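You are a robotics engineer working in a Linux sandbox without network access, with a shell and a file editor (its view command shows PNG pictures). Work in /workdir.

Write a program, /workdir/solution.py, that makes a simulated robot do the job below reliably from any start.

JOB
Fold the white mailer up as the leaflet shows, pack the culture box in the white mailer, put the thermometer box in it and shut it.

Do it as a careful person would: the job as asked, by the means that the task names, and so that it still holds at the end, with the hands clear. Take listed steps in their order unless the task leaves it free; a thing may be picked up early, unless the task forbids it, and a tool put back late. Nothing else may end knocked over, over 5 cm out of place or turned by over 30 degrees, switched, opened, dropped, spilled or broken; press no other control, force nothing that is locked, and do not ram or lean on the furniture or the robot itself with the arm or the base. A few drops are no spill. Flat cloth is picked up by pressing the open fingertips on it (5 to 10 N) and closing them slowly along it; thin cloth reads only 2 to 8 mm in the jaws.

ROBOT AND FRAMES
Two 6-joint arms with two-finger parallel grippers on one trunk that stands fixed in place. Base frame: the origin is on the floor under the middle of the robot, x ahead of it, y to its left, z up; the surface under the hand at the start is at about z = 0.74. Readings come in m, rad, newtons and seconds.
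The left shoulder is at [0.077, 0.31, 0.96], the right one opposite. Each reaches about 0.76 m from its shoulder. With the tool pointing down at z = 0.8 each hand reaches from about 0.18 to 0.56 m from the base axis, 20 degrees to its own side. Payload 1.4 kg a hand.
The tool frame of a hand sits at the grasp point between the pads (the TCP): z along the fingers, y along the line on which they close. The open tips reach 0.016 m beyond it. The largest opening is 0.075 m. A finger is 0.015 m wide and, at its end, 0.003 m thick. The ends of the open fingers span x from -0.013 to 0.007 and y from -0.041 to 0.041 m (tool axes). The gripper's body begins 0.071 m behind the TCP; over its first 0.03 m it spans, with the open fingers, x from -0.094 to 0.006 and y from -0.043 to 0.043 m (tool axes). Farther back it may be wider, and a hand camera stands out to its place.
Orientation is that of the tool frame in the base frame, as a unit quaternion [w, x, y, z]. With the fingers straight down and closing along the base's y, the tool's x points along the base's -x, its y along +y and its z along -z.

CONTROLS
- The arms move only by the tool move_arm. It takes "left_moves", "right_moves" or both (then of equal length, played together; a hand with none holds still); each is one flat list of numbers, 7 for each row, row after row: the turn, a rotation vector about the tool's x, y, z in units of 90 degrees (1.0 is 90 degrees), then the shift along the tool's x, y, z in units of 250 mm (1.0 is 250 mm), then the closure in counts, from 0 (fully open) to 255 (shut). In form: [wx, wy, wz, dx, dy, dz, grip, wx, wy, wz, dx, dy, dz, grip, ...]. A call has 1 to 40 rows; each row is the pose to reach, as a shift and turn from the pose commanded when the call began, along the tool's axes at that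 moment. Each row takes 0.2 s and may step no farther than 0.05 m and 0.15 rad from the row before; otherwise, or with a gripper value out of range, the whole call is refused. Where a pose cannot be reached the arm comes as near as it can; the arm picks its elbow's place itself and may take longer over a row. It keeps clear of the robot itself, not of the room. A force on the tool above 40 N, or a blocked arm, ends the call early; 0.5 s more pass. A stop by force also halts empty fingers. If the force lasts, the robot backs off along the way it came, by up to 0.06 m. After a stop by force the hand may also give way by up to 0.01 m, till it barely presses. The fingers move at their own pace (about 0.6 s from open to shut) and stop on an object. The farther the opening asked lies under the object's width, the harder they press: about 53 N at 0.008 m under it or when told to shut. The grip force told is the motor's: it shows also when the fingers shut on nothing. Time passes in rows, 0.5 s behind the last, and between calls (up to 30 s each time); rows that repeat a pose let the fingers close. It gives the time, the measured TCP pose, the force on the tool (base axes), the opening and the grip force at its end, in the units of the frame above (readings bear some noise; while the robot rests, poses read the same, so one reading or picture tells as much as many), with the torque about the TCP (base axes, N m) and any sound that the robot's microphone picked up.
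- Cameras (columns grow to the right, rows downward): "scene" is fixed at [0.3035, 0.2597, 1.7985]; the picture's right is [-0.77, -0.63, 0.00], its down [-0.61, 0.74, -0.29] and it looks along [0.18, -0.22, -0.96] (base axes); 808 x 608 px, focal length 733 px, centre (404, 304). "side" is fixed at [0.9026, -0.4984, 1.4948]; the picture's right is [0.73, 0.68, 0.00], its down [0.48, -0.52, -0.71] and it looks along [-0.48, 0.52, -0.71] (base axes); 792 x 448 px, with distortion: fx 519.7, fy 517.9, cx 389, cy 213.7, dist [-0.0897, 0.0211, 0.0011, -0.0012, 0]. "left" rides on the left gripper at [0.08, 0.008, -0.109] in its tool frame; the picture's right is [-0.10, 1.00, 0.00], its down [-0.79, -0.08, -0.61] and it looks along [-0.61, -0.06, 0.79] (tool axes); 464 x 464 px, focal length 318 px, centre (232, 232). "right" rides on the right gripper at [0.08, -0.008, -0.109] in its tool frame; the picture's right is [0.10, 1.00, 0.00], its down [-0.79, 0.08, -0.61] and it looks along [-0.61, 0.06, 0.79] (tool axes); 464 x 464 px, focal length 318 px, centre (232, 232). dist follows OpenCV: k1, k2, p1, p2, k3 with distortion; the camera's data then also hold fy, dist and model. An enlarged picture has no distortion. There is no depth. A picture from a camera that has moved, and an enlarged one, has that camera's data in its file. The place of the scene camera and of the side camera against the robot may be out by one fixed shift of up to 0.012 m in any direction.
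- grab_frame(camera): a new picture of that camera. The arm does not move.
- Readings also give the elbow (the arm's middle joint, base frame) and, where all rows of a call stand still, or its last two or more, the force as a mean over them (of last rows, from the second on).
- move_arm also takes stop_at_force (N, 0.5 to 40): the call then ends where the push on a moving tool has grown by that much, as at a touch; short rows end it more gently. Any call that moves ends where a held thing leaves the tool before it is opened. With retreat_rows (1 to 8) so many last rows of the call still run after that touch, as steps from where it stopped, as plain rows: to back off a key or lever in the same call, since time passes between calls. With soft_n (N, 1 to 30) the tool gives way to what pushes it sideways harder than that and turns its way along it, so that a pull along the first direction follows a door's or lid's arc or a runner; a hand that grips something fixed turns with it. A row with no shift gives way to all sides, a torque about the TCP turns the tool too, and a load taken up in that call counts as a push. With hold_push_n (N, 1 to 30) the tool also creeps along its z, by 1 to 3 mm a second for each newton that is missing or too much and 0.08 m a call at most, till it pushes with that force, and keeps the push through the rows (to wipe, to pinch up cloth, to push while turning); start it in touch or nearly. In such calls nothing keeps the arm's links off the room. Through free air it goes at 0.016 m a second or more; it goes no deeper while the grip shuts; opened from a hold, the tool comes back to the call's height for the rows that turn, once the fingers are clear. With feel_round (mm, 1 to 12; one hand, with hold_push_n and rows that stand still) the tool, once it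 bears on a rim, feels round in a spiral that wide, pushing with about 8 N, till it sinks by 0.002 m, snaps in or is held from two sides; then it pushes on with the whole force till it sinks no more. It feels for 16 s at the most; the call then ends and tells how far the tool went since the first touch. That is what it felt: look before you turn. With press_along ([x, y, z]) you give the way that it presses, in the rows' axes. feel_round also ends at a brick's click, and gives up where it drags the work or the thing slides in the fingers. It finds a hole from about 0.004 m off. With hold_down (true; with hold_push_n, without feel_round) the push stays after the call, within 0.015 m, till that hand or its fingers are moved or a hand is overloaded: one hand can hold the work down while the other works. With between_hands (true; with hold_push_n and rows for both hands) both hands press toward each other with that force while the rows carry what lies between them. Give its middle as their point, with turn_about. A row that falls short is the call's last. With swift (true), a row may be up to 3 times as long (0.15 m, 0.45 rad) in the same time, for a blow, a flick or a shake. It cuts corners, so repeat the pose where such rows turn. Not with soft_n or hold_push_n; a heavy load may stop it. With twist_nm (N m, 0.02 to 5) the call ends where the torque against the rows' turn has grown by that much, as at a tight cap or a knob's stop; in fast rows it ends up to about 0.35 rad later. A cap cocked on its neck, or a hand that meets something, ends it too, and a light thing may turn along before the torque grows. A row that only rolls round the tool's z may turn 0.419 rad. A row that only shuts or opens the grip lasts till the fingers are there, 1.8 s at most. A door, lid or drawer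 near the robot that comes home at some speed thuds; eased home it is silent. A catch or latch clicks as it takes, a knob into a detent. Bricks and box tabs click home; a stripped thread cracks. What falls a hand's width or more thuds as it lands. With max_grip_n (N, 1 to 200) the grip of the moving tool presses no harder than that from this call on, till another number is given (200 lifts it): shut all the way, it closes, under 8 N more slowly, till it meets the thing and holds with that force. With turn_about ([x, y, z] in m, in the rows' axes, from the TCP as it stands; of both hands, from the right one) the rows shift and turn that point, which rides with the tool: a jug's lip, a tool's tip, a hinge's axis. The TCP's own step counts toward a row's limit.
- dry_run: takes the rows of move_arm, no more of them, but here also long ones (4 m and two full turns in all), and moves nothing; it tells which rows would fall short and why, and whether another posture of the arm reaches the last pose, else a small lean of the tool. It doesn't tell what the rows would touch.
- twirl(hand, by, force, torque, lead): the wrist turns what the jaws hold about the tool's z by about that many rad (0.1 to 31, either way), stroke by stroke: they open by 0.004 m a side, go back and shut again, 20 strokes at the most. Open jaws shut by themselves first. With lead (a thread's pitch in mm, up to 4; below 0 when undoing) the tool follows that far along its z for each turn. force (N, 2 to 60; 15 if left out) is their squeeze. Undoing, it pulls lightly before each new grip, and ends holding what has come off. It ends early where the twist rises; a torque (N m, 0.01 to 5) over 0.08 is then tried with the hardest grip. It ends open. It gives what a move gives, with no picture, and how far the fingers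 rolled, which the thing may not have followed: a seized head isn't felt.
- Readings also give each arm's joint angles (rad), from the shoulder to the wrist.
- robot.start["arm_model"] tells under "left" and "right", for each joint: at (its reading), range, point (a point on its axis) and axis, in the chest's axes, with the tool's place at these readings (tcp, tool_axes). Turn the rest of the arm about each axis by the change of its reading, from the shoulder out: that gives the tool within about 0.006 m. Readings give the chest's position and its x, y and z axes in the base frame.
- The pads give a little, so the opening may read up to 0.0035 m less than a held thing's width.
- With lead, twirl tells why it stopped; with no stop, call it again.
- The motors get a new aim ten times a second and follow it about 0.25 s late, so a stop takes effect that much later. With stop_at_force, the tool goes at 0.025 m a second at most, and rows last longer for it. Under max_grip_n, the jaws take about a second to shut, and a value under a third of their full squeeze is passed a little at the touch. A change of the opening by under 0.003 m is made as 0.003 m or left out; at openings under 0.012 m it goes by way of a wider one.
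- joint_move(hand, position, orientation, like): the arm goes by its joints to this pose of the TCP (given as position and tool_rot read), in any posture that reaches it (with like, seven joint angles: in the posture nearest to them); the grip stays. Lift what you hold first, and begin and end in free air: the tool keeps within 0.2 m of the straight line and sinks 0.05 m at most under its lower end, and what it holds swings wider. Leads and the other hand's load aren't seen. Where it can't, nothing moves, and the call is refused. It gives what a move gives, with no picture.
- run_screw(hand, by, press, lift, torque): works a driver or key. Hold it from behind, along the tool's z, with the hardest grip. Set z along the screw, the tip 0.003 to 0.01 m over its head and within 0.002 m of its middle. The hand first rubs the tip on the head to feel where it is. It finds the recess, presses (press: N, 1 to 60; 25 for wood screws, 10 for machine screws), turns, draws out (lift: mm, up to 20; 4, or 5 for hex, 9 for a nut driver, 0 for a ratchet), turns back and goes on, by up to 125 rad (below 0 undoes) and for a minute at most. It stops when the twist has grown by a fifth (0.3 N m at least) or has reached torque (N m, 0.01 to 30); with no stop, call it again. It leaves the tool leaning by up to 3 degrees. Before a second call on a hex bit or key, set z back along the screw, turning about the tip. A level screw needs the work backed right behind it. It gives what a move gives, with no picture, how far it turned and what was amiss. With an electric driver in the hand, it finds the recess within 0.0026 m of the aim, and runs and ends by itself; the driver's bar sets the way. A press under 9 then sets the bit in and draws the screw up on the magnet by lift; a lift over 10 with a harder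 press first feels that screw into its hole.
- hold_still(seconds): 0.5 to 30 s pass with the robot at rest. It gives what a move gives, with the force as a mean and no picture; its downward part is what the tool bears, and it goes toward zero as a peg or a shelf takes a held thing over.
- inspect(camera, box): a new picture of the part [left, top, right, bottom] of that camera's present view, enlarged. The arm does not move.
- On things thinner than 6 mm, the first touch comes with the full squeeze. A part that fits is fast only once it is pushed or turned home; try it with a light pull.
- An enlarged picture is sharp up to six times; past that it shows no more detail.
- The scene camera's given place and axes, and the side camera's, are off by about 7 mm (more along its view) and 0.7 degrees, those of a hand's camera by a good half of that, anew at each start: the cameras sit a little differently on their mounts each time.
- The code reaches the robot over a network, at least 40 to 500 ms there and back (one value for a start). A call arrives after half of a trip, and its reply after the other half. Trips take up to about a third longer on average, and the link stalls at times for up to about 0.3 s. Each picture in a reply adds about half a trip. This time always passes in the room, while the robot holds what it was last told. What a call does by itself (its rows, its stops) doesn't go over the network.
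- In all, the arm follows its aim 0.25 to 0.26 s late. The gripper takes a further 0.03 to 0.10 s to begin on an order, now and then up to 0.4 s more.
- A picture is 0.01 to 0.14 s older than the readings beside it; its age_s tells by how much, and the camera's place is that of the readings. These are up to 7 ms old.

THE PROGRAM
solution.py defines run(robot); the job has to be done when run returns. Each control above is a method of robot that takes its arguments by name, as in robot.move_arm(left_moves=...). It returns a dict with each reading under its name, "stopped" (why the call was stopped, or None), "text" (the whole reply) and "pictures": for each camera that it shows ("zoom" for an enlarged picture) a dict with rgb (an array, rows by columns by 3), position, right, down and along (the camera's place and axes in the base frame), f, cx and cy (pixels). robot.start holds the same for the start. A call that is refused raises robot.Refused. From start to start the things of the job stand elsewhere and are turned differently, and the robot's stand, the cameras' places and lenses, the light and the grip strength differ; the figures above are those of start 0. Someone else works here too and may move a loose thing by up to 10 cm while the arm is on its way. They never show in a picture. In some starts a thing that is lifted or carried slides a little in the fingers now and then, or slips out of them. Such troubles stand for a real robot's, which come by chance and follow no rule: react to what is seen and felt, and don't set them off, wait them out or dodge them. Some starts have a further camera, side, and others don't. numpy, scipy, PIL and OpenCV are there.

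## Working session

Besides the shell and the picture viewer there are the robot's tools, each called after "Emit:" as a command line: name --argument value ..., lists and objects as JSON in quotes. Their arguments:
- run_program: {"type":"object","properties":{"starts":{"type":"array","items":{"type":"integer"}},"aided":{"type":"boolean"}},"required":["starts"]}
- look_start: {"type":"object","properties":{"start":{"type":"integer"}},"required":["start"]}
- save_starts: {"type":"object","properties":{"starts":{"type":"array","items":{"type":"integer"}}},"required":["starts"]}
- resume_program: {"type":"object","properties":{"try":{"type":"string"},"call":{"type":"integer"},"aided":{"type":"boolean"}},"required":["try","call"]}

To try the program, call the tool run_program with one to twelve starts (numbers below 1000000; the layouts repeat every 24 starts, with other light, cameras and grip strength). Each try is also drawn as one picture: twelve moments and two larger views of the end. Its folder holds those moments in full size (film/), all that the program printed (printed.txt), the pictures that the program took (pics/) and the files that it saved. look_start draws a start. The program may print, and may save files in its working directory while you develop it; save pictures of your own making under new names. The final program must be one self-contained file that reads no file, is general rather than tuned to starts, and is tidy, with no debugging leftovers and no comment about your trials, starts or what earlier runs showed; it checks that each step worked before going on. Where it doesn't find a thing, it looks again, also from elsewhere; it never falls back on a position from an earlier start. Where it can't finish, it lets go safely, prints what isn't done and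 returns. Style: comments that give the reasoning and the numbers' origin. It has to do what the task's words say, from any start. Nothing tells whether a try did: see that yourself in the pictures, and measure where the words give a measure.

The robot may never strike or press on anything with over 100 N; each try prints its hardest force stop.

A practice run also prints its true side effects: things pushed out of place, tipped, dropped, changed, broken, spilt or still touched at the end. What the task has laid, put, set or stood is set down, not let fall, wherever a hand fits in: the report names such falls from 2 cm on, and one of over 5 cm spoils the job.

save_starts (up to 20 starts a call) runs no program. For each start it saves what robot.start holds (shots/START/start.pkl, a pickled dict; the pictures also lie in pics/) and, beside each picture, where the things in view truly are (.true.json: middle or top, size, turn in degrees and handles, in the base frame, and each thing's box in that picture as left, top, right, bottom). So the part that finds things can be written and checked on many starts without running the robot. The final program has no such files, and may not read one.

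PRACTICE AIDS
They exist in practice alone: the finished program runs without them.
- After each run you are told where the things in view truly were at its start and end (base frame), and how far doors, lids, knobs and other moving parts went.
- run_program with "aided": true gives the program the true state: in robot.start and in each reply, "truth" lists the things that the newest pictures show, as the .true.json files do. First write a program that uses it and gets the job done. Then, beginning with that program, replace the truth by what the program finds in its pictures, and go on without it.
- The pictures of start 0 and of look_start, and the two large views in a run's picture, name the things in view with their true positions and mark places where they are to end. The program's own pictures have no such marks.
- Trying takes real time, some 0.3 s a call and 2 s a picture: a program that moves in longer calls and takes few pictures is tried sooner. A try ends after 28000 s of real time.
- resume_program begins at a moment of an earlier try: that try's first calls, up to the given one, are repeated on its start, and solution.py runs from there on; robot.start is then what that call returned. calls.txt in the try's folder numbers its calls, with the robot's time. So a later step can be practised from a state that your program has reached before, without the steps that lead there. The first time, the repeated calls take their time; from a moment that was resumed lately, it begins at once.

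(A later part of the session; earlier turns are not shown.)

Emit:
run_program --starts '[247,251,253,254]' --aided true

```text
start 247: the program ran to its end; ended at 1265 s after 651 calls; force stops 0; side effects: none; picture: runs/100_start247/film.png
truly, at the start (base frame, m): white mailer middle [0.457, 0.112, 0.741], turned 6.0 degrees; culture box middle [0.291, 0.469, 0.749], turned -3.0 degrees; white mailer inside top [0.457, 0.116, 0.743], turned 6.0 degrees; thermometer box middle [0.39, -0.296, 0.749], turned -170.0 degrees; white mailer left front ear middle [0.34, 0.007, 0.741], turned to -0.0 degrees (shut 90.0, open 0.0); white mailer left lid wing middle [0.322, 0.284, 0.741], turned to 0.0 degrees (shut 90.0, open 0.0); white mailer left back ear middle [0.32, 0.19, 0.741], turned to 0.0 degrees (shut 90.0, open 0.0); white mailer left inner wall middle [0.254, 0.09, 0.741], turned to 0.0 degrees (shut 90.0, open 0.0); white mailer left wall top middle [0.288, 0.094, 0.741], turned to 0.0 degrees (shut 90.0, open 0.0); white mailer left outer wall middle [0.323, 0.098, 0.741], turned to 0.0 degrees (shut 90.0, open 0.0); white mailer lid middle [0.437, 0.296, 0.741], turned to -0.0 degrees (shut 90.0, open 0.0); white mailer back wall middle [0.447, 0.205, 0.741], turned to -0.0 degrees (shut 90.0, open 0.0); white mailer front wall middle [0.467, 0.02, 0.741], turned to 0.0 degrees (shut 90.0, open 0.0); white mailer tuck flap middle [0.428, 0.383, 0.741], turned to -0.0 degrees (shut 90.0, open 0.0); white mailer right lid wing middle [0.552, 0.309, 0.741], turned to 0.0 degrees (shut 90.0, open 0.0); white mailer right back ear middle [0.574, 0.217, 0.741], turned to 0.0 degrees (shut 90.0, open 0.0)
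truly, at the end (base frame, m): white mailer middle [0.39, -0.005, 0.741], turned -94.0 degrees; culture box middle [0.419, 0.025, 0.752], turned -94.0 degrees; thermometer box middle [0.373, -0.016, 0.752], turned -94.0 degrees
truly, parts that move: white mailer left front ear turns from 90 (shut) to 0 (open) degrees: -0 at the start, -78 to 166.7 on the way, 89.5 at the end; white mailer left lid wing turns from 90 (shut) to 0 (open) degrees: 0 at the start, -0.3 to 172 on the way, 92.7 at the end; white mailer left back ear turns from 90 (shut) to 0 (open) degrees: 0 at the start, -45.1 to 164.6 on the way, 89.6 at the end; white mailer left inner wall turns from 90 (shut) to 0 (open) degrees: 0 at the start, 0 to 108.6 on the way, 98.7 at the end; white mailer left wall top turns from 90 (shut) to 0 (open) degrees: 0 at the start, -0.3 to 98.3 on the way, 80.6 at the end; white mailer left outer wall turns from 90 (shut) to 0 (open) degrees: 0 at the start, -0.1 to 90.5 on the way, 89.6 at the end; white mailer lid turns from 90 (shut) to 0 (open) degrees: -0 at the start, -3 to 91.4 on the way, 91.4 at the end; white mailer back wall turns from 90 (shut) to 0 (open) degrees: -0 at the start, -0 to 152.3 on the way, 90.8 at the end
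73.3]
  box 2 therm right 368 1.00 at 0.388,-0.298,9 M[-109.5 -399.4]
  box 3 cultu left 296 1.00 at 0.293,0.469,177 M[-125.4  372.9]
  box 4 cultu left 296 1.00 at 0.322,0.498,152 M[-94.  399.2]
  box 5 therm right 264 1.00 at 0.387,-0.297,9 M[-110.  -398.7]
  box 6 therm right 376 1.00 at 0.378,-0.399,-0 M[-129.5 -499.5]
  push l k44 195/4 -> 0.381,-0.001,-18.7 err -10,7,2.3
  push l k44 105/4 -> 0.320,-0.048,-32.3 err -9,4,0.8
  push l k87 195/3 -> 0.396,-0.069,-66.2 err 3,5,-3.0
  push r k11 105/2 -> 0.379,-0.010,-81.5 err 9,1,1.3
  push r k28 22/2 -> 0.370,-0.007,-85.3 err -0,-1,-0.3
  push l k64 32/1 -> 0.389,-0.000,-92.1 err 5,1,-1.8
look 7 c156 | 0.99 moved 0,-0,0.0 
checkpoint laid call 156 t 322.8
look 8 c168 | 0.99 moved -0,1,0.2 front=19
look 9 c199 | 0.97 moved 0,0,0.3 front=88 feR=-40 feL=-41
look 10 c211 | 0.97 moved 1,1,-0.2 wR=21
look 11 c233 | 0.96 moved 1,1,0.2 back=33
look 12 c260 | 0.96 moved 0,-0,-0.1 back=89 beR=-20 wR=20 beL=-22
checkpoint walls call 260 t 537.6
look 13 c313 | 0.96 moved -0,-0,0.1 front=89 back=76 feR=79 beR=90 wR=23
look 14 c366 | 0.94 moved -0,1,-0.2 back=72 feL=92 beL=90
checkpoint ears call 366 t 727.0
look 15 c378 | 0.94 moved 3,0,0.1 iR=13 feR=89
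call 414 TEXT ['heard: click, click']
look 16 c424 | 0.89 moved -2,1,0.5 back=88 wR=-2
look 17 c436 | 0.89 moved -3,-0,-0.2 iL=13
call 464 TEXT ['heard: click, click']
look 18 c474 | 0.83 moved 0,1,-0.2 back=90
checkpoint sides call 474 t 928.8
  box 19 cultu left 304 1.00 at 0.321,0.497,151 M[-494.9  -85.6]
look 22 c488 | 0.71 moved -0,0,-0.1 
look 23 c496 | 0.82 moved 0,1,-0.1 
  box 24 cultu right 304 1.00 at 0.421,0.035,89 M[-36.5  27.2]
checkpoint cult call 500 t 980.3
  box 25 therm right 304 1.00 at 0.376,-0.399,0 M[399.   -3.5]
look 28 c514 | 0.78 moved 0,0,0.2 
look 29 c522 | 0.80 moved 1,-2,-0.9 
  box 30 therm left 376 1.00 at 0.374,-0.014,88 M[ 13.4 -15.2]
checkpoint therm call 526 t 1031.0
look 31 c529 | 0.79 moved -0,0,-0.1 
  box 32 cultu right 296 1.00 at 0.420,0.036,87 M[-38.1  28.4]
  box 33 therm left 368 1.00 at 0.374,-0.013,88 M[ 13.1 -15.7]
tuck 108 r [ -3.6  22.8 171.4] miss [ 4.4  1.7 -2.3] F [ 0.5 -0.8  6.1] w 0.0 40.3
look 34 c560 | 0.79 moved 6,-3,-1.7 
look 35 c590 | 0.77 moved -1,-1,0.4 lid=-3 wR=93
look 36 c620 | 0.78 moved 1,-2,-0.2 wL=92
checkpoint flaps call 620 t 1202.7
pressed r [  1.9 -40.8  63.1] miss [ 6.9  0.8 -1.1] F [ 2.3 -1.2 18.6] w 74.3 0.2
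look 37 c650 | 0.86 moved -0,1,-0.1 lid=91 tuck=87
checkpoint shut call 651 t 1264.7

start 251: the program ran to its end; ended at 1316 s after 717 calls; force stops 0; side effects: kit culture broken; picture: runs/100_start251/film.png
truly, at the start (base frame, m): white mailer middle [0.462, -0.045, 0.741], turned -16.0 degrees; culture box middle [0.305, 0.386, 0.749], turned -20.0 degrees; white mailer inside top [0.463, -0.041, 0.743], turned -16.0 degrees; thermometer box middle [0.49, -0.423, 0.749], turned 136.0 degrees; white mailer left front ear middle [0.315, -0.098, 0.741], turned to -0.0 degrees (shut 90.0, open 0.0); white mailer front wall middle [0.437, -0.134, 0.741], turned to 0.0 degrees (shut 90.0, open 0.0); white mailer left outer wall middle [0.332, -0.008, 0.741], turned to 0.0 degrees (shut 90.0, open 0.0); white mailer left wall top middle [0.299, 0.002, 0.741], turned to 0.0 degrees (shut 90.0, open 0.0); white mailer left inner wall middle [0.266, 0.011, 0.741], turned to 0.0 degrees (shut 90.0, open 0.0); white mailer right front ear middle [0.56, -0.168, 0.741], turned to -0.0 degrees (shut 90.0, open 0.0); white mailer left back ear middle [0.365, 0.078, 0.741], turned to 0.0 degrees (shut 90.0, open 0.0); white mailer right outer wall middle [0.592, -0.081, 0.741], turned to 0.0 degrees (shut 90.0, open 0.0); white mailer back wall middle [0.488, 0.045, 0.741], turned to -0.0 degrees (shut 90.0, open 0.0); white mailer right wall top middle [0.626, -0.091, 0.741], turned to 0.0 degrees (shut 90.0, open 0.0); white mailer left lid wing middle [0.402, 0.165, 0.741], turned to 0.0 degrees (shut 90.0, open 0.0); white mailer right inner wall middle [0.659, -0.1, 0.741], turned to 0.0 degrees (shut 90.0, open 0.0)
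truly, at the end (base frame, m): white mailer middle [0.226, -0.145, 0.803], turned -81.0 degrees; culture box middle [0.443, 0.24, 0.749], turned 75.0 degrees; white mailer inside top [0.227, -0.144, 0.799], turned -81.0 degrees; thermometer box middle [0.49, -0.423, 0.749], turned 136.0 degrees; white mailer left front ear middle [0.239, -0.041, 0.838], turned to 89.5 degrees (shut 90.0, open 0.0); white mailer right front ear middle [0.27, -0.239, 0.838], turned to 89.6 degrees (shut 90.0, open 0.0); white mailer left outer wall middle [0.241, -0.037, 0.804], turned to 89.6 degrees (shut 90.0, open 0.0); white mailer right outer wall middle [0.273, -0.242, 0.804], turned to 89.6 degrees (shut 90.0, open 0.0); white mailer left inner wall middle [0.243, -0.044, 0.804], turned to 92.5 degrees (shut 90.0, open 0.0); white mailer right inner wall middle [0.273, -0.235, 0.804], turned to 98.8 degrees (shut 90.0, open 0.0); white mailer left wall top middle [0.273, -0.036, 0.805], turned to 86.8 degrees (shut 90.0, open 0.0); white mailer right wall top middle [0.304, -0.234, 0.805], turned to 80.5 degrees (shut 90.0, open 0.0); white mailer left back ear middle [0.241, -0.041, 0.77], turned to 89.5 degrees (shut 90.0, open 0.0); white mailer right back ear middle [0.272, -0.239, 0.77], turned to 89.6 degrees (shut 90.0, open 0.0); white mailer left lid wing middle [0.332, -0.011, 0.743], turned to -0.6 degrees (shut 90.0, open 0.0); white mailer right lid wing middle [0.368, -0.239, 0.744], turned to 3.0 degrees (shut 90.0, open 0.0)
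truly, parts that move: white mailer left front ear turns from 90 (shut) to 0 (open) degrees: -0 at the start, -78.6 to 168.1 on the way, 89.5 at the end; white mailer front wall turns from 90 (shut) to 0 (open) degrees: 0 at the start, 0 to 161.4 on the way, 90 at the end; white mailer left outer wall turns from 90 (shut) to 0 (open) degrees: 0 at the start, 0 to 90.4 on the way, 89.6 at the end; white mailer left wall top turns from 90 (shut) to 0 (open) degrees: 0 at the start, -0.3 to 96 on the way, 86.8 at the end; white mailer left inner wall turns from 90 (shut) to 0 (open) degrees: 0 at the start, 0 to 108.5 on the way, 92.5 at the end; white mailer right front ear turns from 90 (shut) to 0 (open) degrees: -0 at the start, -78.6 to 164.3 on the way, 89.6 at the end; white mailer left back ear turns from 90 (shut) to 0 (open) degrees: 0 at the start, -45.5 to 163.9 on the way, 89.5 at the end; white mailer right outer wall turns from 90 (shut) to 0 (open) degrees: 0 at the start, -0.1 to 90.4 on the way, 89.6 at the end
ront wall
!! reach -0.24 ('left', 4) of 5 call 588
!! reach -0.15 ('left', 2) of 3 call 589
look 37 c599 | 0.84 moved 1,-34,-1.8 back=90 lid=-1 wR=-3 tL=80(87!) iL=99(92!)
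look 38 c611 | 0.85 moved 2,3,-1.0 tL=80(87!) iL=99(92!)
  box 39 cultu left 292 0.99 at 0.493,0.127,52 M[-130.6  103.6]
  box 40 cultu left 291 0.97 at 0.424,0.165,71 M[-167.    33.4]
  box 41 cultu left 273 0.97 at 0.450,0.248,76 M[-250.5   58.7]
  box 42 cultu left 196 0.64 at 0.443,0.247,75 M[-249.4   51.6]
  box 43 cultu left 273 0.97 at 0.450,0.248,76 M[-250.6   58.3]
  box 44 cultu left 196 0.64 at 0.444,0.246,75 M[-248.8   52.1]
  box 45 cultu left 260 0.97 at 0.450,0.248,76 M[-251.    58.5]
  box 46 cultu left 188 0.64 at 0.443,0.246,75 M[-248.5   51.8]
  box 47 cultu left 264 0.97 at 0.451,0.249,76 M[-251.3   58.9]
While moving the culture box aside: the culture box cannot be gripped where it lies
  box 48 cultu left 272 0.97 at 0.451,0.247,76 M[-249.1   58.8]
  box 49 cultu left 188 0.64 at 0.444,0.247,75 M[-249.4   52.1]
  box 50 cultu left 274 0.98 at 0.451,0.249,76 M[-251.5   59.2]
  box 51 cultu left 188 0.64 at 0.444,0.247,75 M[-249.    51.8]
  box 52 cultu left 265 0.97 at 0.450,0.248,76 M[-250.2   58.3]
  box 53 cultu left 196 0.64 at 0.444,0.246,75 M[-248.7   52.2]
  box 54 cultu left 272 0.97 at 0.451,0.248,76 M[-251.    59.2]
  box 55 cultu left 188 0.64 at 0.444,0.246,75 M[-248.7   52.5]
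  box 56 cultu left 260 0.97 at 0.450,0.248,76 M[-251.    58.4]
  box 57 cultu left 192 0.64 at 0.444,0.246,75 M[-248.6   52.2]
  box 58 cultu left 272 0.97 at 0.450,0.248,76 M[-250.7   58.3]
  box 59 cultu left 188 0.64 at 0.444,0.247,75 M[-249.    52.2]
  box 60 cultu left 272 0.97 at 0.450,0.248,76 M[-250.7   58.5]
While packing the culture box: the culture box cannot be gripped where it lies
While packing the culture box: the mailer does not look as it should
!! clearance 0 ('f+1', 'plate', 18) of 21 call 696
!! reach -0.39 ('right', 9) of 10 call 698
!! reach -0.39 ('right', 9) of 10 call 700
!! reach -0.39 ('right', 9) of 10 call 702
While packing the culture box: the mailer does not look as it should
!! clearance 0 ('f+1', 'plate', 0) of 1 call 710
!! clearance 0 ('f+1', 'plate', 3) of 11 call 711
!! reach -0.01 ('right', 7) of 8 call 713
STOPPED in packing the culture box : the outcome of packing the culture box cannot be seen ['<lambda>:141', 'pack_box:115', 'fold:85', 'step:54', 'need:138']
!! reach 0.03 ('right', 0) of 1 call 716
!! reach -0.01 ('right', 1) of 2 call 717

start 253: the program ran to its end; ended at 381 s after 197 calls; force stops 0; side effects: none; picture: runs/100_start253/film.png
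truly, at the start (base frame, m): white mailer middle [0.392, -0.091, 0.741], turned -45.0 degrees; culture box middle [0.327, 0.203, 0.749], turned 10.0 degrees; white mailer inside top [0.395, -0.088, 0.743], turned -45.0 degrees; thermometer box middle [0.325, -0.383, 0.749], turned -179.0 degrees; white mailer left back ear middle [0.366, 0.064, 0.741], turned to 0.0 degrees (shut 90.0, open 0.0); white mailer left wall top middle [0.272, 0.029, 0.741], turned to 0.0 degrees (shut 90.0, open 0.0); white mailer left outer wall middle [0.296, 0.005, 0.741], turned to 0.0 degrees (shut 90.0, open 0.0); white mailer left inner wall middle [0.247, 0.053, 0.741], turned to 0.0 degrees (shut 90.0, open 0.0); white mailer left lid wing middle [0.441, 0.122, 0.741], turned to 0.0 degrees (shut 90.0, open 0.0); white mailer back wall middle [0.458, -0.025, 0.741], turned to -0.0 degrees (shut 90.0, open 0.0); white mailer left front ear middle [0.237, -0.066, 0.741], turned to -0.0 degrees (shut 90.0, open 0.0); white mailer lid middle [0.522, 0.04, 0.741], turned to -0.0 degrees (shut 90.0, open 0.0); white mailer front wall middle [0.326, -0.156, 0.741], turned to 0.0 degrees (shut 90.0, open 0.0); white mailer right front ear middle [0.417, -0.246, 0.741], turned to -0.0 degrees (shut 90.0, open 0.0); white mailer tuck flap middle [0.584, 0.102, 0.741], turned to -0.0 degrees (shut 90.0, open 0.0); white mailer right outer wall middle [0.487, -0.186, 0.741], turned to 0.0 degrees (shut 90.0, open 0.0)
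truly, at the end (base frame, m): white mailer middle [0.361, 0.0, 0.742], turned -92.0 degrees; culture box middle [0.363, 0.413, 0.749], turned 0.0 degrees; white mailer inside top [0.365, -0.001, 0.743], turned -92.0 degrees; thermometer box middle [0.364, -0.403, 0.749], turned -180.0 degrees; white mailer left inner wall middle [0.369, 0.204, 0.742], turned to 0.0 degrees (shut 90.0, open 0.0); white mailer right inner wall middle [0.353, -0.204, 0.742], turned to -0.0 degrees (shut 90.0, open 0.0)
truly, parts that move: white mailer left back ear turns from 90 (shut) to 0 (open) degrees: 0 at the start, 0 to 0 on the way, 0 at the end; white mailer left wall top turns from 90 (shut) to 0 (open) degrees: 0 at the start, 0 to 0 on the way, -0 at the end; white mailer left outer wall turns from 90 (shut) to 0 (open) degrees: 0 at the start, 0 to 0.1 on the way, 0 at the end; white mailer left inner wall turns from 90 (shut) to 0 (open) degrees: 0 at the start, 0 to 0 on the way, 0 at the end; white mailer left lid wing turns from 90 (shut) to 0 (open) degrees: 0 at the start, 0 to 0 on the way, 0 at the end; white mailer back wall turns from 90 (shut) to 0 (open) degrees: -0 at the start, -0 to -0 on the way, 0 at the end; white mailer left front ear turns from 90 (shut) to 0 (open) degrees: -0 at the start, -0 to -0 on the way, 0 at the end; white mailer lid turns from 90 (shut) to 0 (open) degrees: -0 at the start, -0 to -0 on the way, 0 at the end
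left 9 views 0.5
right 10 views 0.73
checkpoint survey call 49 t 101.9
  box 1 cultu left 296 1.00 at 0.323,0.206,10 M[-251.9  162. ]
  box 2 therm right 376 1.00 at 0.323,-0.380,1 M[ 161.7 -253.3]
  box 3 cultu left 304 1.00 at 0.322,0.208,10 M[-253.3  162.8]
  box 4 cultu left 296 1.00 at 0.361,0.418,180 M[-374.   338.6]
  box 5 therm right 344 1.00 at 0.321,-0.379,1 M[ 159.9 -254.4]
  box 6 therm right 376 1.00 at 0.363,-0.399,0 M[ 203.1 -238.7]
  push r k23 160/3 -> 0.317,-0.002,-66.6 err 11,0,0.2
  push l k92 82/2 -> 0.328,-0.024,-78.5 err -5,-1,1.1
  push r k9 22/2 -> 0.329,-0.008,-81.8 err 1,0,-0.2
  push l k64 62/1 -> 0.356,0.004,-92.0 err 2,-1,-0.6
look 7 c128 | 0.98 moved 0,-0,0.0 
checkpoint laid call 128 t 260.6
call 133 TEXT ["right hand out of reach, approached as far as the arm can: row 2 (row 2: the arm would meet the robot's body; short by 0.009 m and 0.035 rad)"]
While raising the front wall: right hand out of reach, approached as far as the arm can
look 8 c143 | 0.98 moved -0,1,0.1 
call 149 TEXT ["right hand out of reach, approached as far as the arm can: row 2 (row 2: the arm would meet the robot's body; short by 0.009 m and 0.035 rad)"]
While raising the front wall: right hand out of reach, approached as far as the arm can
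look 9 c159 | 0.98 moved -0,0,-0.0 
call 165 TEXT ["right hand out of reach, approached as far as the arm can: row 2 (row 2: the arm would meet the robot's body; short by 0.01 m and 0.035 rad)"]
While raising the front wall: right hand out of reach, approached as far as the arm can
look 10 c175 | 0.98 moved -0,-1,-0.1 
call 181 TEXT ["right hand out of reach, approached as far as the arm can: row 2 (row 2: the arm would meet the robot's body; short by 0.01 m and 0.035 rad)"]
While raising the front wall: right hand out of reach, approached as far as the arm can
look 11 c191 | 0.98 moved -0,-1,-0.1 
STOPPED in raising the front and back walls : raising the front wall did not come right in 4 tries ['fold_walls:91', 'fold:85', 'step:55', 'need:138']

start 254: the program ran to its end; ended at 1298 s after 731 calls; force stops 0; side effects: none; picture: runs/100_start254/film.png
truly, at the start (base frame, m): white mailer middle [0.415, -0.099, 0.741], turned -139.0 degrees; culture box middle [0.291, 0.153, 0.749], turned -157.0 degrees; white mailer inside top [0.418, -0.102, 0.743], turned -139.0 degrees; thermometer box middle [0.477, -0.568, 0.749], turned 152.0 degrees; white mailer right inner wall middle [0.262, -0.234, 0.741], turned to 0.0 degrees (shut 90.0, open 0.0); white mailer right wall top middle [0.288, -0.211, 0.741], turned to 0.0 degrees (shut 90.0, open 0.0); white mailer right outer wall middle [0.314, -0.188, 0.741], turned to 0.0 degrees (shut 90.0, open 0.0); white mailer right back ear middle [0.38, -0.252, 0.741], turned to 0.0 degrees (shut 90.0, open 0.0); white mailer right front ear middle [0.259, -0.115, 0.741], turned to -0.0 degrees (shut 90.0, open 0.0); white mailer right lid wing middle [0.451, -0.315, 0.741], turned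 to 0.0 degrees (shut 90.0, open 0.0); white mailer back wall middle [0.477, -0.169, 0.741], turned to -0.0 degrees (shut 90.0, open 0.0); white mailer front wall middle [0.354, -0.029, 0.741], turned to 0.0 degrees (shut 90.0, open 0.0); white mailer lid middle [0.537, -0.237, 0.741], turned to -0.0 degrees (shut 90.0, open 0.0); white mailer tuck flap middle [0.595, -0.303, 0.741], turned to -0.0 degrees (shut 90.0, open 0.0); white mailer left back ear middle [0.572, -0.084, 0.741], turned to 0.0 degrees (shut 90.0, open 0.0); white mailer left outer wall middle [0.517, -0.01, 0.741], turned to 0.0 degrees (shut 90.0, open 0.0)
truly, at the end (base frame, m): white mailer middle [0.382, -0.009, 0.741], turned -92.0 degrees; culture box middle [0.408, 0.023, 0.752], turned 88.0 degrees; white mailer inside top [0.386, -0.01, 0.743], turned -92.0 degrees; thermometer box middle [0.364, -0.018, 0.752], turned -91.0 degrees
truly, parts that move: white mailer right inner wall turns from 90 (shut) to 0 (open) degrees: 0 at the start, 0 to 111.7 on the way, 99.1 at the end; white mailer right wall top turns from 90 (shut) to 0 (open) degrees: 0 at the start, -0.3 to 98.2 on the way, 80.2 at the end; white mailer right outer wall turns from 90 (shut) to 0 (open) degrees: 0 at the start, -0.1 to 90.4 on the way, 89.6 at the end; white mailer right back ear turns from 90 (shut) to 0 (open) degrees: 0 at the start, -40.8 to 162 on the way, 89.6 at the end; white mailer right front ear turns from 90 (shut) to 0 (open) degrees: -0 at the start, -76.2 to 165.5 on the way, 89.6 at the end; white mailer right lid wing turns from 90 (shut) to 0 (open) degrees: 0 at the start, -12.7 to 172 on the way, 91.5 at the end; white mailer back wall turns from 90 (shut) to 0 (open) degrees: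 -0 at the start, -0 to 152.2 on the way, 91.1 at the end; white mailer front wall turns from 90 (shut) to 0 (open) degrees: 0 at the start, 0 to 160.6 on the way, 89.2 at the end
 err 1,0,-0.7
  push l k67 32/1 -> 0.387,0.000,-91.7 err 3,0,-1.3
look 5 c130 | 0.99 moved -0,-0,0.0 
checkpoint laid call 130 t 248.6
look 6 c142 | 0.99 moved 0,-0,-0.0 front=18
look 7 c176 | 0.99 moved 2,6,2.2 front=87 feR=-38 feL=-38
look 8 c188 | 0.99 moved 1,0,-0.2 wR=19
look 9 c210 | 0.98 moved 0,0,0.0 back=33
look 10 c237 | 0.98 moved 1,1,-0.2 front=81 back=89 lid=2 beR=-20 wR=17 beL=-21
checkpoint walls call 237 t 449.4
look 11 c290 | 0.97 moved 1,0,0.3 front=88 back=76 feR=74 beR=88 wR=20
look 12 c343 | 0.95 moved 0,0,-0.2 back=70 feL=90 beL=90
checkpoint ears call 343 t 621.6
look 13 c355 | 0.95 moved 2,0,0.1 iR=12 feR=84
pressed r [97.3 -9.2 66.4] miss [-0.2 -1.2 -0.6] F [ 0.2  0.7 18.6] w 0.0 43.3
pressed r [ 98.9 -15.4  59.2] miss [ 1.4 -7.4 -7.8] F [ 0.8  1.4 27. ] w 0.0 43.3
look 14 c407 | 0.92 moved 0,-0,0.4 front=90 back=90 oR=89 tR=62(70!) iR=106 feR=81(90!) wR=-2
pressed r [96.8 -9.5 66.8] miss [-0.7 -1.5 -0.2] F [ 1.5  0.1 13.7] w 0.0 45.8
pressed r [ 98.5 -15.2  59.6] miss [ 1.  -7.2 -7.4] F [ 0.8  0.2 27.3] w 0.0 45.7
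look 15 c447 | 0.91 moved 0,0,0.2 back=87 tR=63(70!) feR=81(90!) beR=86(90!)
call 472 TEXT ['heard: click, click']
look 16 c482 | 0.89 moved 1,1,0.3 
look 17 c494 | 0.90 moved -3,0,-0.1 iL=12
call 523 TEXT ['heard: click, click']
look 18 c533 | 0.85 moved 1,1,-0.3 
checkpoint sides call 533 t 960.0
look 19 c544 | 0.84 moved 1,3,-0.3 
  box 20 cultu left 296 1.00 at 0.360,0.419,0 M[-419.7  -30. ]
look 23 c558 | 0.74 moved 0,0,0.0 
look 24 c567 | 0.84 moved -0,1,-0.2 
  box 25 cultu right 296 1.00 at 0.416,0.035,90 M[-35.6  27.1]
checkpoint cult call 571 t 1026.6
  box 26 therm right 332 1.00 at 0.477,-0.568,152 M[566.6  92.5]
look 29 c585 | 0.84 moved 0,-0,0.1 
look 30 c593 | 0.82 moved 1,-3,-1.3 
  box 31 therm left 368 1.00 at 0.368,-0.014,89 M[ 12.3 -16.5]
checkpoint therm call 597 t 1074.7
look 32 c600 | 0.84 moved -0,-1,-0.1 
  box 33 cultu right 288 0.95 at 0.414,0.032,87 M[-35.2  27.9]
  box 34 therm left 376 1.00 at 0.370,-0.015,89 M[ 13.9 -14.5]
tuck 114 r [ -6.3  24.3 167.2] miss [ 1.7  1.8 -2.6] F [-0.2 -0.1  6.1] w 0.0 46.3
look 35 c632 | 0.76 moved 4,1,-0.7 
look 36 c664 | 0.75 moved -0,0,0.6 wR=92
look 37 c695 | 0.74 moved 0,-2,-0.1 lid=-5 wL=92
checkpoint flaps call 695 t 1236.5
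call 713 STOPPED row 2 (right hand): the held thing left the tool
pressed r [  1.9 -45.   62.1] miss [ 6.9 -3.3 -2.1] F [ 1.9 -1.3 16.3] w 74.6 0.1
look 38 c730 | 0.84 moved 2,0,-0.2 lid=89 tuck=87
checkpoint shut call 731 t 1298.4
```

```bash
cd /workdir; cat runs/100_start251/printed.txt | head -90; ls runs/100_start251 | head -30
```

```text
left 9 views 0.75
right 10 views 0.55
checkpoint survey call 49 t 95.5
  box 1 cultu left 296 1.00 at 0.306,0.392,160 M[-267.6  372.2]
  box 2 therm right 332 1.00 at 0.502,-0.415,138 M[ 131.3 -355.6]
  box 3 cultu left 204 1.00 at 0.347,0.462,164 M[-246.6  450.7]
  box 4 cultu left 304 1.00 at 0.346,0.461,164 M[-246.8  449.5]
  box 5 cultu left 304 1.00 at 0.316,0.440,152 M[-270.4  421.9]
  push r k11 195/4 -> 0.379,0.004,-41.4 err 20,-1,4.5
  push r k30 105/3 -> 0.329,0.000,-60.2 err 6,-1,-1.3
  push l k87 105/2 -> 0.348,-0.012,-71.8 err -13,16,5.0
  push l k88 32/2 -> 0.358,-0.015,-77.3 err -0,2,-0.3
  push l k67 82/1 -> 0.388,0.003,-89.9 err 2,1,-0.0
look 6 c136 | 0.99 moved -0,-0,0.0 
checkpoint laid call 136 t 257.3
look 7 c148 | 0.99 moved -0,1,-0.0 front=9
While raising the front wall: the front wall's crease has not broken
look 8 c157 | 1.00 moved 0,0,0.0 
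look 9 c169 | 1.00 moved -0,0,0.0 front=25
look 10 c196 | 0.98 moved 1,1,0.3 front=88 feR=-40 feL=-40
look 11 c210 | 0.98 moved 1,1,-0.1 wR=18
look 12 c232 | 0.97 moved -0,0,-0.0 back=32
look 13 c260 | 0.96 moved 0,0,-0.0 back=89 beR=-19 beL=-22
checkpoint walls call 260 t 509.5
look 14 c313 | 0.96 moved 0,-0,0.2 back=77 feR=72 beR=89 wR=20
look 15 c368 | 0.96 moved -1,1,-0.0 back=71 feL=92 beL=88
checkpoint ears call 368 t 688.6
look 16 c380 | 0.96 moved 3,0,0.1 iR=13 feR=87
call 416 TEXT ['heard: click, click']
look 17 c426 | 0.90 moved 0,1,0.2 back=88 wR=-2
look 18 c438 | 0.90 moved -3,0,-0.1 iL=13
call 468 TEXT ['heard: click, click']
look 19 c478 | 0.85 moved 0,1,-0.2 
checkpoint sides call 478 t 878.2
  box 20 cultu left 296 1.00 at 0.316,0.441,152 M[-439.5  -76.8]
  box 21 cultu held 200 1.00 slid [ -0.3   0.1 -11.4] tilt 1
While packing the culture box: the culture box cannot be packed from where it lies
look 22 c498 | 0.86 moved 0,-0,0.1 
  box 23 cultu right 92 0.60 at 0.397,0.200,-0 M[-198.2    2.4]
  box 24 cultu left 0 0.00
  box 25 cultu left 304 1.00 at 0.384,0.181,91 M[-179.6  -10.5]
  box 26 cultu left 304 1.00 at 0.387,0.269,87 M[-267.4   -6.9]
  box 27 cultu left 304 1.00 at 0.385,0.266,86 M[-264.4   -8.5]
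  box 28 cultu left 296 1.00 at 0.380,0.339,151 M[-337.2  -12.6]
  box 29 cultu left 304 1.00 at 0.378,0.337,151 M[-335.9  -14.6]
look 32 c552 | 0.46 moved -5,4,-11.2 back=97(90!) lid=-5(1!) wR=-9(-2!)
While packing the culture box: the culture box has come down on something
call 560 TEXT ['heard: crack']
look 33 c569 | 0.48 moved 119,95,-10.0 back=104(90!) lid=-10(0!) wR=-12(-2!) tL=80(87!)
  box 34 cultu right 100 0.66 at 0.494,0.059,76 M[-181.9  -44.7]
  box 35 cultu left 0 0.00
!! reach -0.15 ('left', 7) of 8 call 577
  box 36 cultu left 284 1.00 at 0.501,0.057,74 M[-182.5  -37.5]
!! reach -0.15 ('left', 12) of 13 call 581
While putting the mailer back: the right hand has missed the front wall
!! reach -0.24 ('left', 4) of 5 call 588
!! reach -0.15 ('left', 2) of 3 call 589
look 37 c599 | 0.84 moved 1,-34,-1.8 back=90 lid=-1 wR=-3 tL=80(87!) iL=99(92!)
look 38 c611 | 0.85 moved 2,3,-1.0 tL=80(87!) iL=99(92!)
  box 39 cultu left 292 0.99 at 0.493,0.127,52 M[-130.6  103.6]
  box 40 cultu left 291 0.97 at 0.424,0.165,71 M[-167.    33.4]
  box 41 cultu left 273 0.97 at 0.450,0.248,76 M[-250.5   58.7]
  box 42 cultu left 196 0.64 at 0.443,0.247,75 M[-249.4   51.6]
  box 43 cultu left 273 0.97 at 0.450,0.248,76 M[-250.6   58.3]
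  box 44 cultu left 196 0.64 at 0.444,0.246,75 M[-248.8   52.1]
  box 45 cultu left 260 0.97 at 0.450,0.248,76 M[-251.    58.5]
  box 46 cultu left 188 0.64 at 0.443,0.246,75 M[-248.5   51.8]
  box 47 cultu left 264 0.97 at 0.451,0.249,76 M[-251.3   58.9]
While moving the culture box aside: the culture box cannot be gripped where it lies
  box 48 cultu left 272 0.97 at 0.451,0.247,76 M[-249.1   58.8]
  box 49 cultu left 188 0.64 at 0.444,0.247,75 M[-249.4   52.1]
  box 50 cultu left 274 0.98 at 0.451,0.249,76 M[-251.5   59.2]
  box 51 cultu left 188 0.64 at 0.444,0.247,75 M[-249.    51.8]
  box 52 cultu left 265 0.97 at 0.450,0.248,76 M[-250.2   58.3]
  box 53 cultu left 196 0.64 at 0.444,0.246,75 M[-248.7   52.2]
  box 54 cultu left 272 0.97 at 0.451,0.248,76 M[-251.    59.2]
  box 55 cultu left 188 0.64 at 0.444,0.246,75 M[-248.7   52.5]
  box 56 cultu left 260 0.97 at 0.450,0.248,76 M[-251.    58.4]
  box 57 cultu left 192 0.64 at 0.444,0.246,75 M[-248.6   52.2]
  box 58 cultu left 272 0.97 at 0.450,0.248,76 M[-250.7   58.3]
  box 59 cultu left 188 0.64 at 0.444,0.247,75 M[-249.    52.2]
  box 60 cultu left 272 0.97 at 0.450,0.248,76 M[-250.7   58.5]
While packing the culture box: the culture box cannot be gripped where it lies
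While packing the culture box: the mailer does not look as it should
!! clearance 0 ('f+1', 'plate', 18) of 21 call 696
!! reach -0.39 ('right', 9) of 10 call 698
!! reach -0.39 ('right', 9) of 10 call 700
!! reach -0.39 ('right', 9) of 10 call 702
While packing the culture box: the mailer does not look as it should
!! clearance 0 ('f+1', 'plate', 0) of 1 call 710
box_001.jpg
box_002.jpg
box_003.jpg
box_004.jpg
box_005.jpg
box_020.jpg
box_021.jpg
box_023.jpg
box_024.jpg
box_025.jpg
box_026.jpg
box_027.jpg
box_028.jpg
box_029.jpg
box_030.jpg
box_031.jpg
box_034.jpg
box_035.jpg
box_036.jpg
box_039.jpg
box_040.jpg
box_041.jpg
box_042.jpg
box_043.jpg
box_044.jpg
box_045.jpg
box_046.jpg
box_047.jpg
box_048.jpg
box_049.jpg
```

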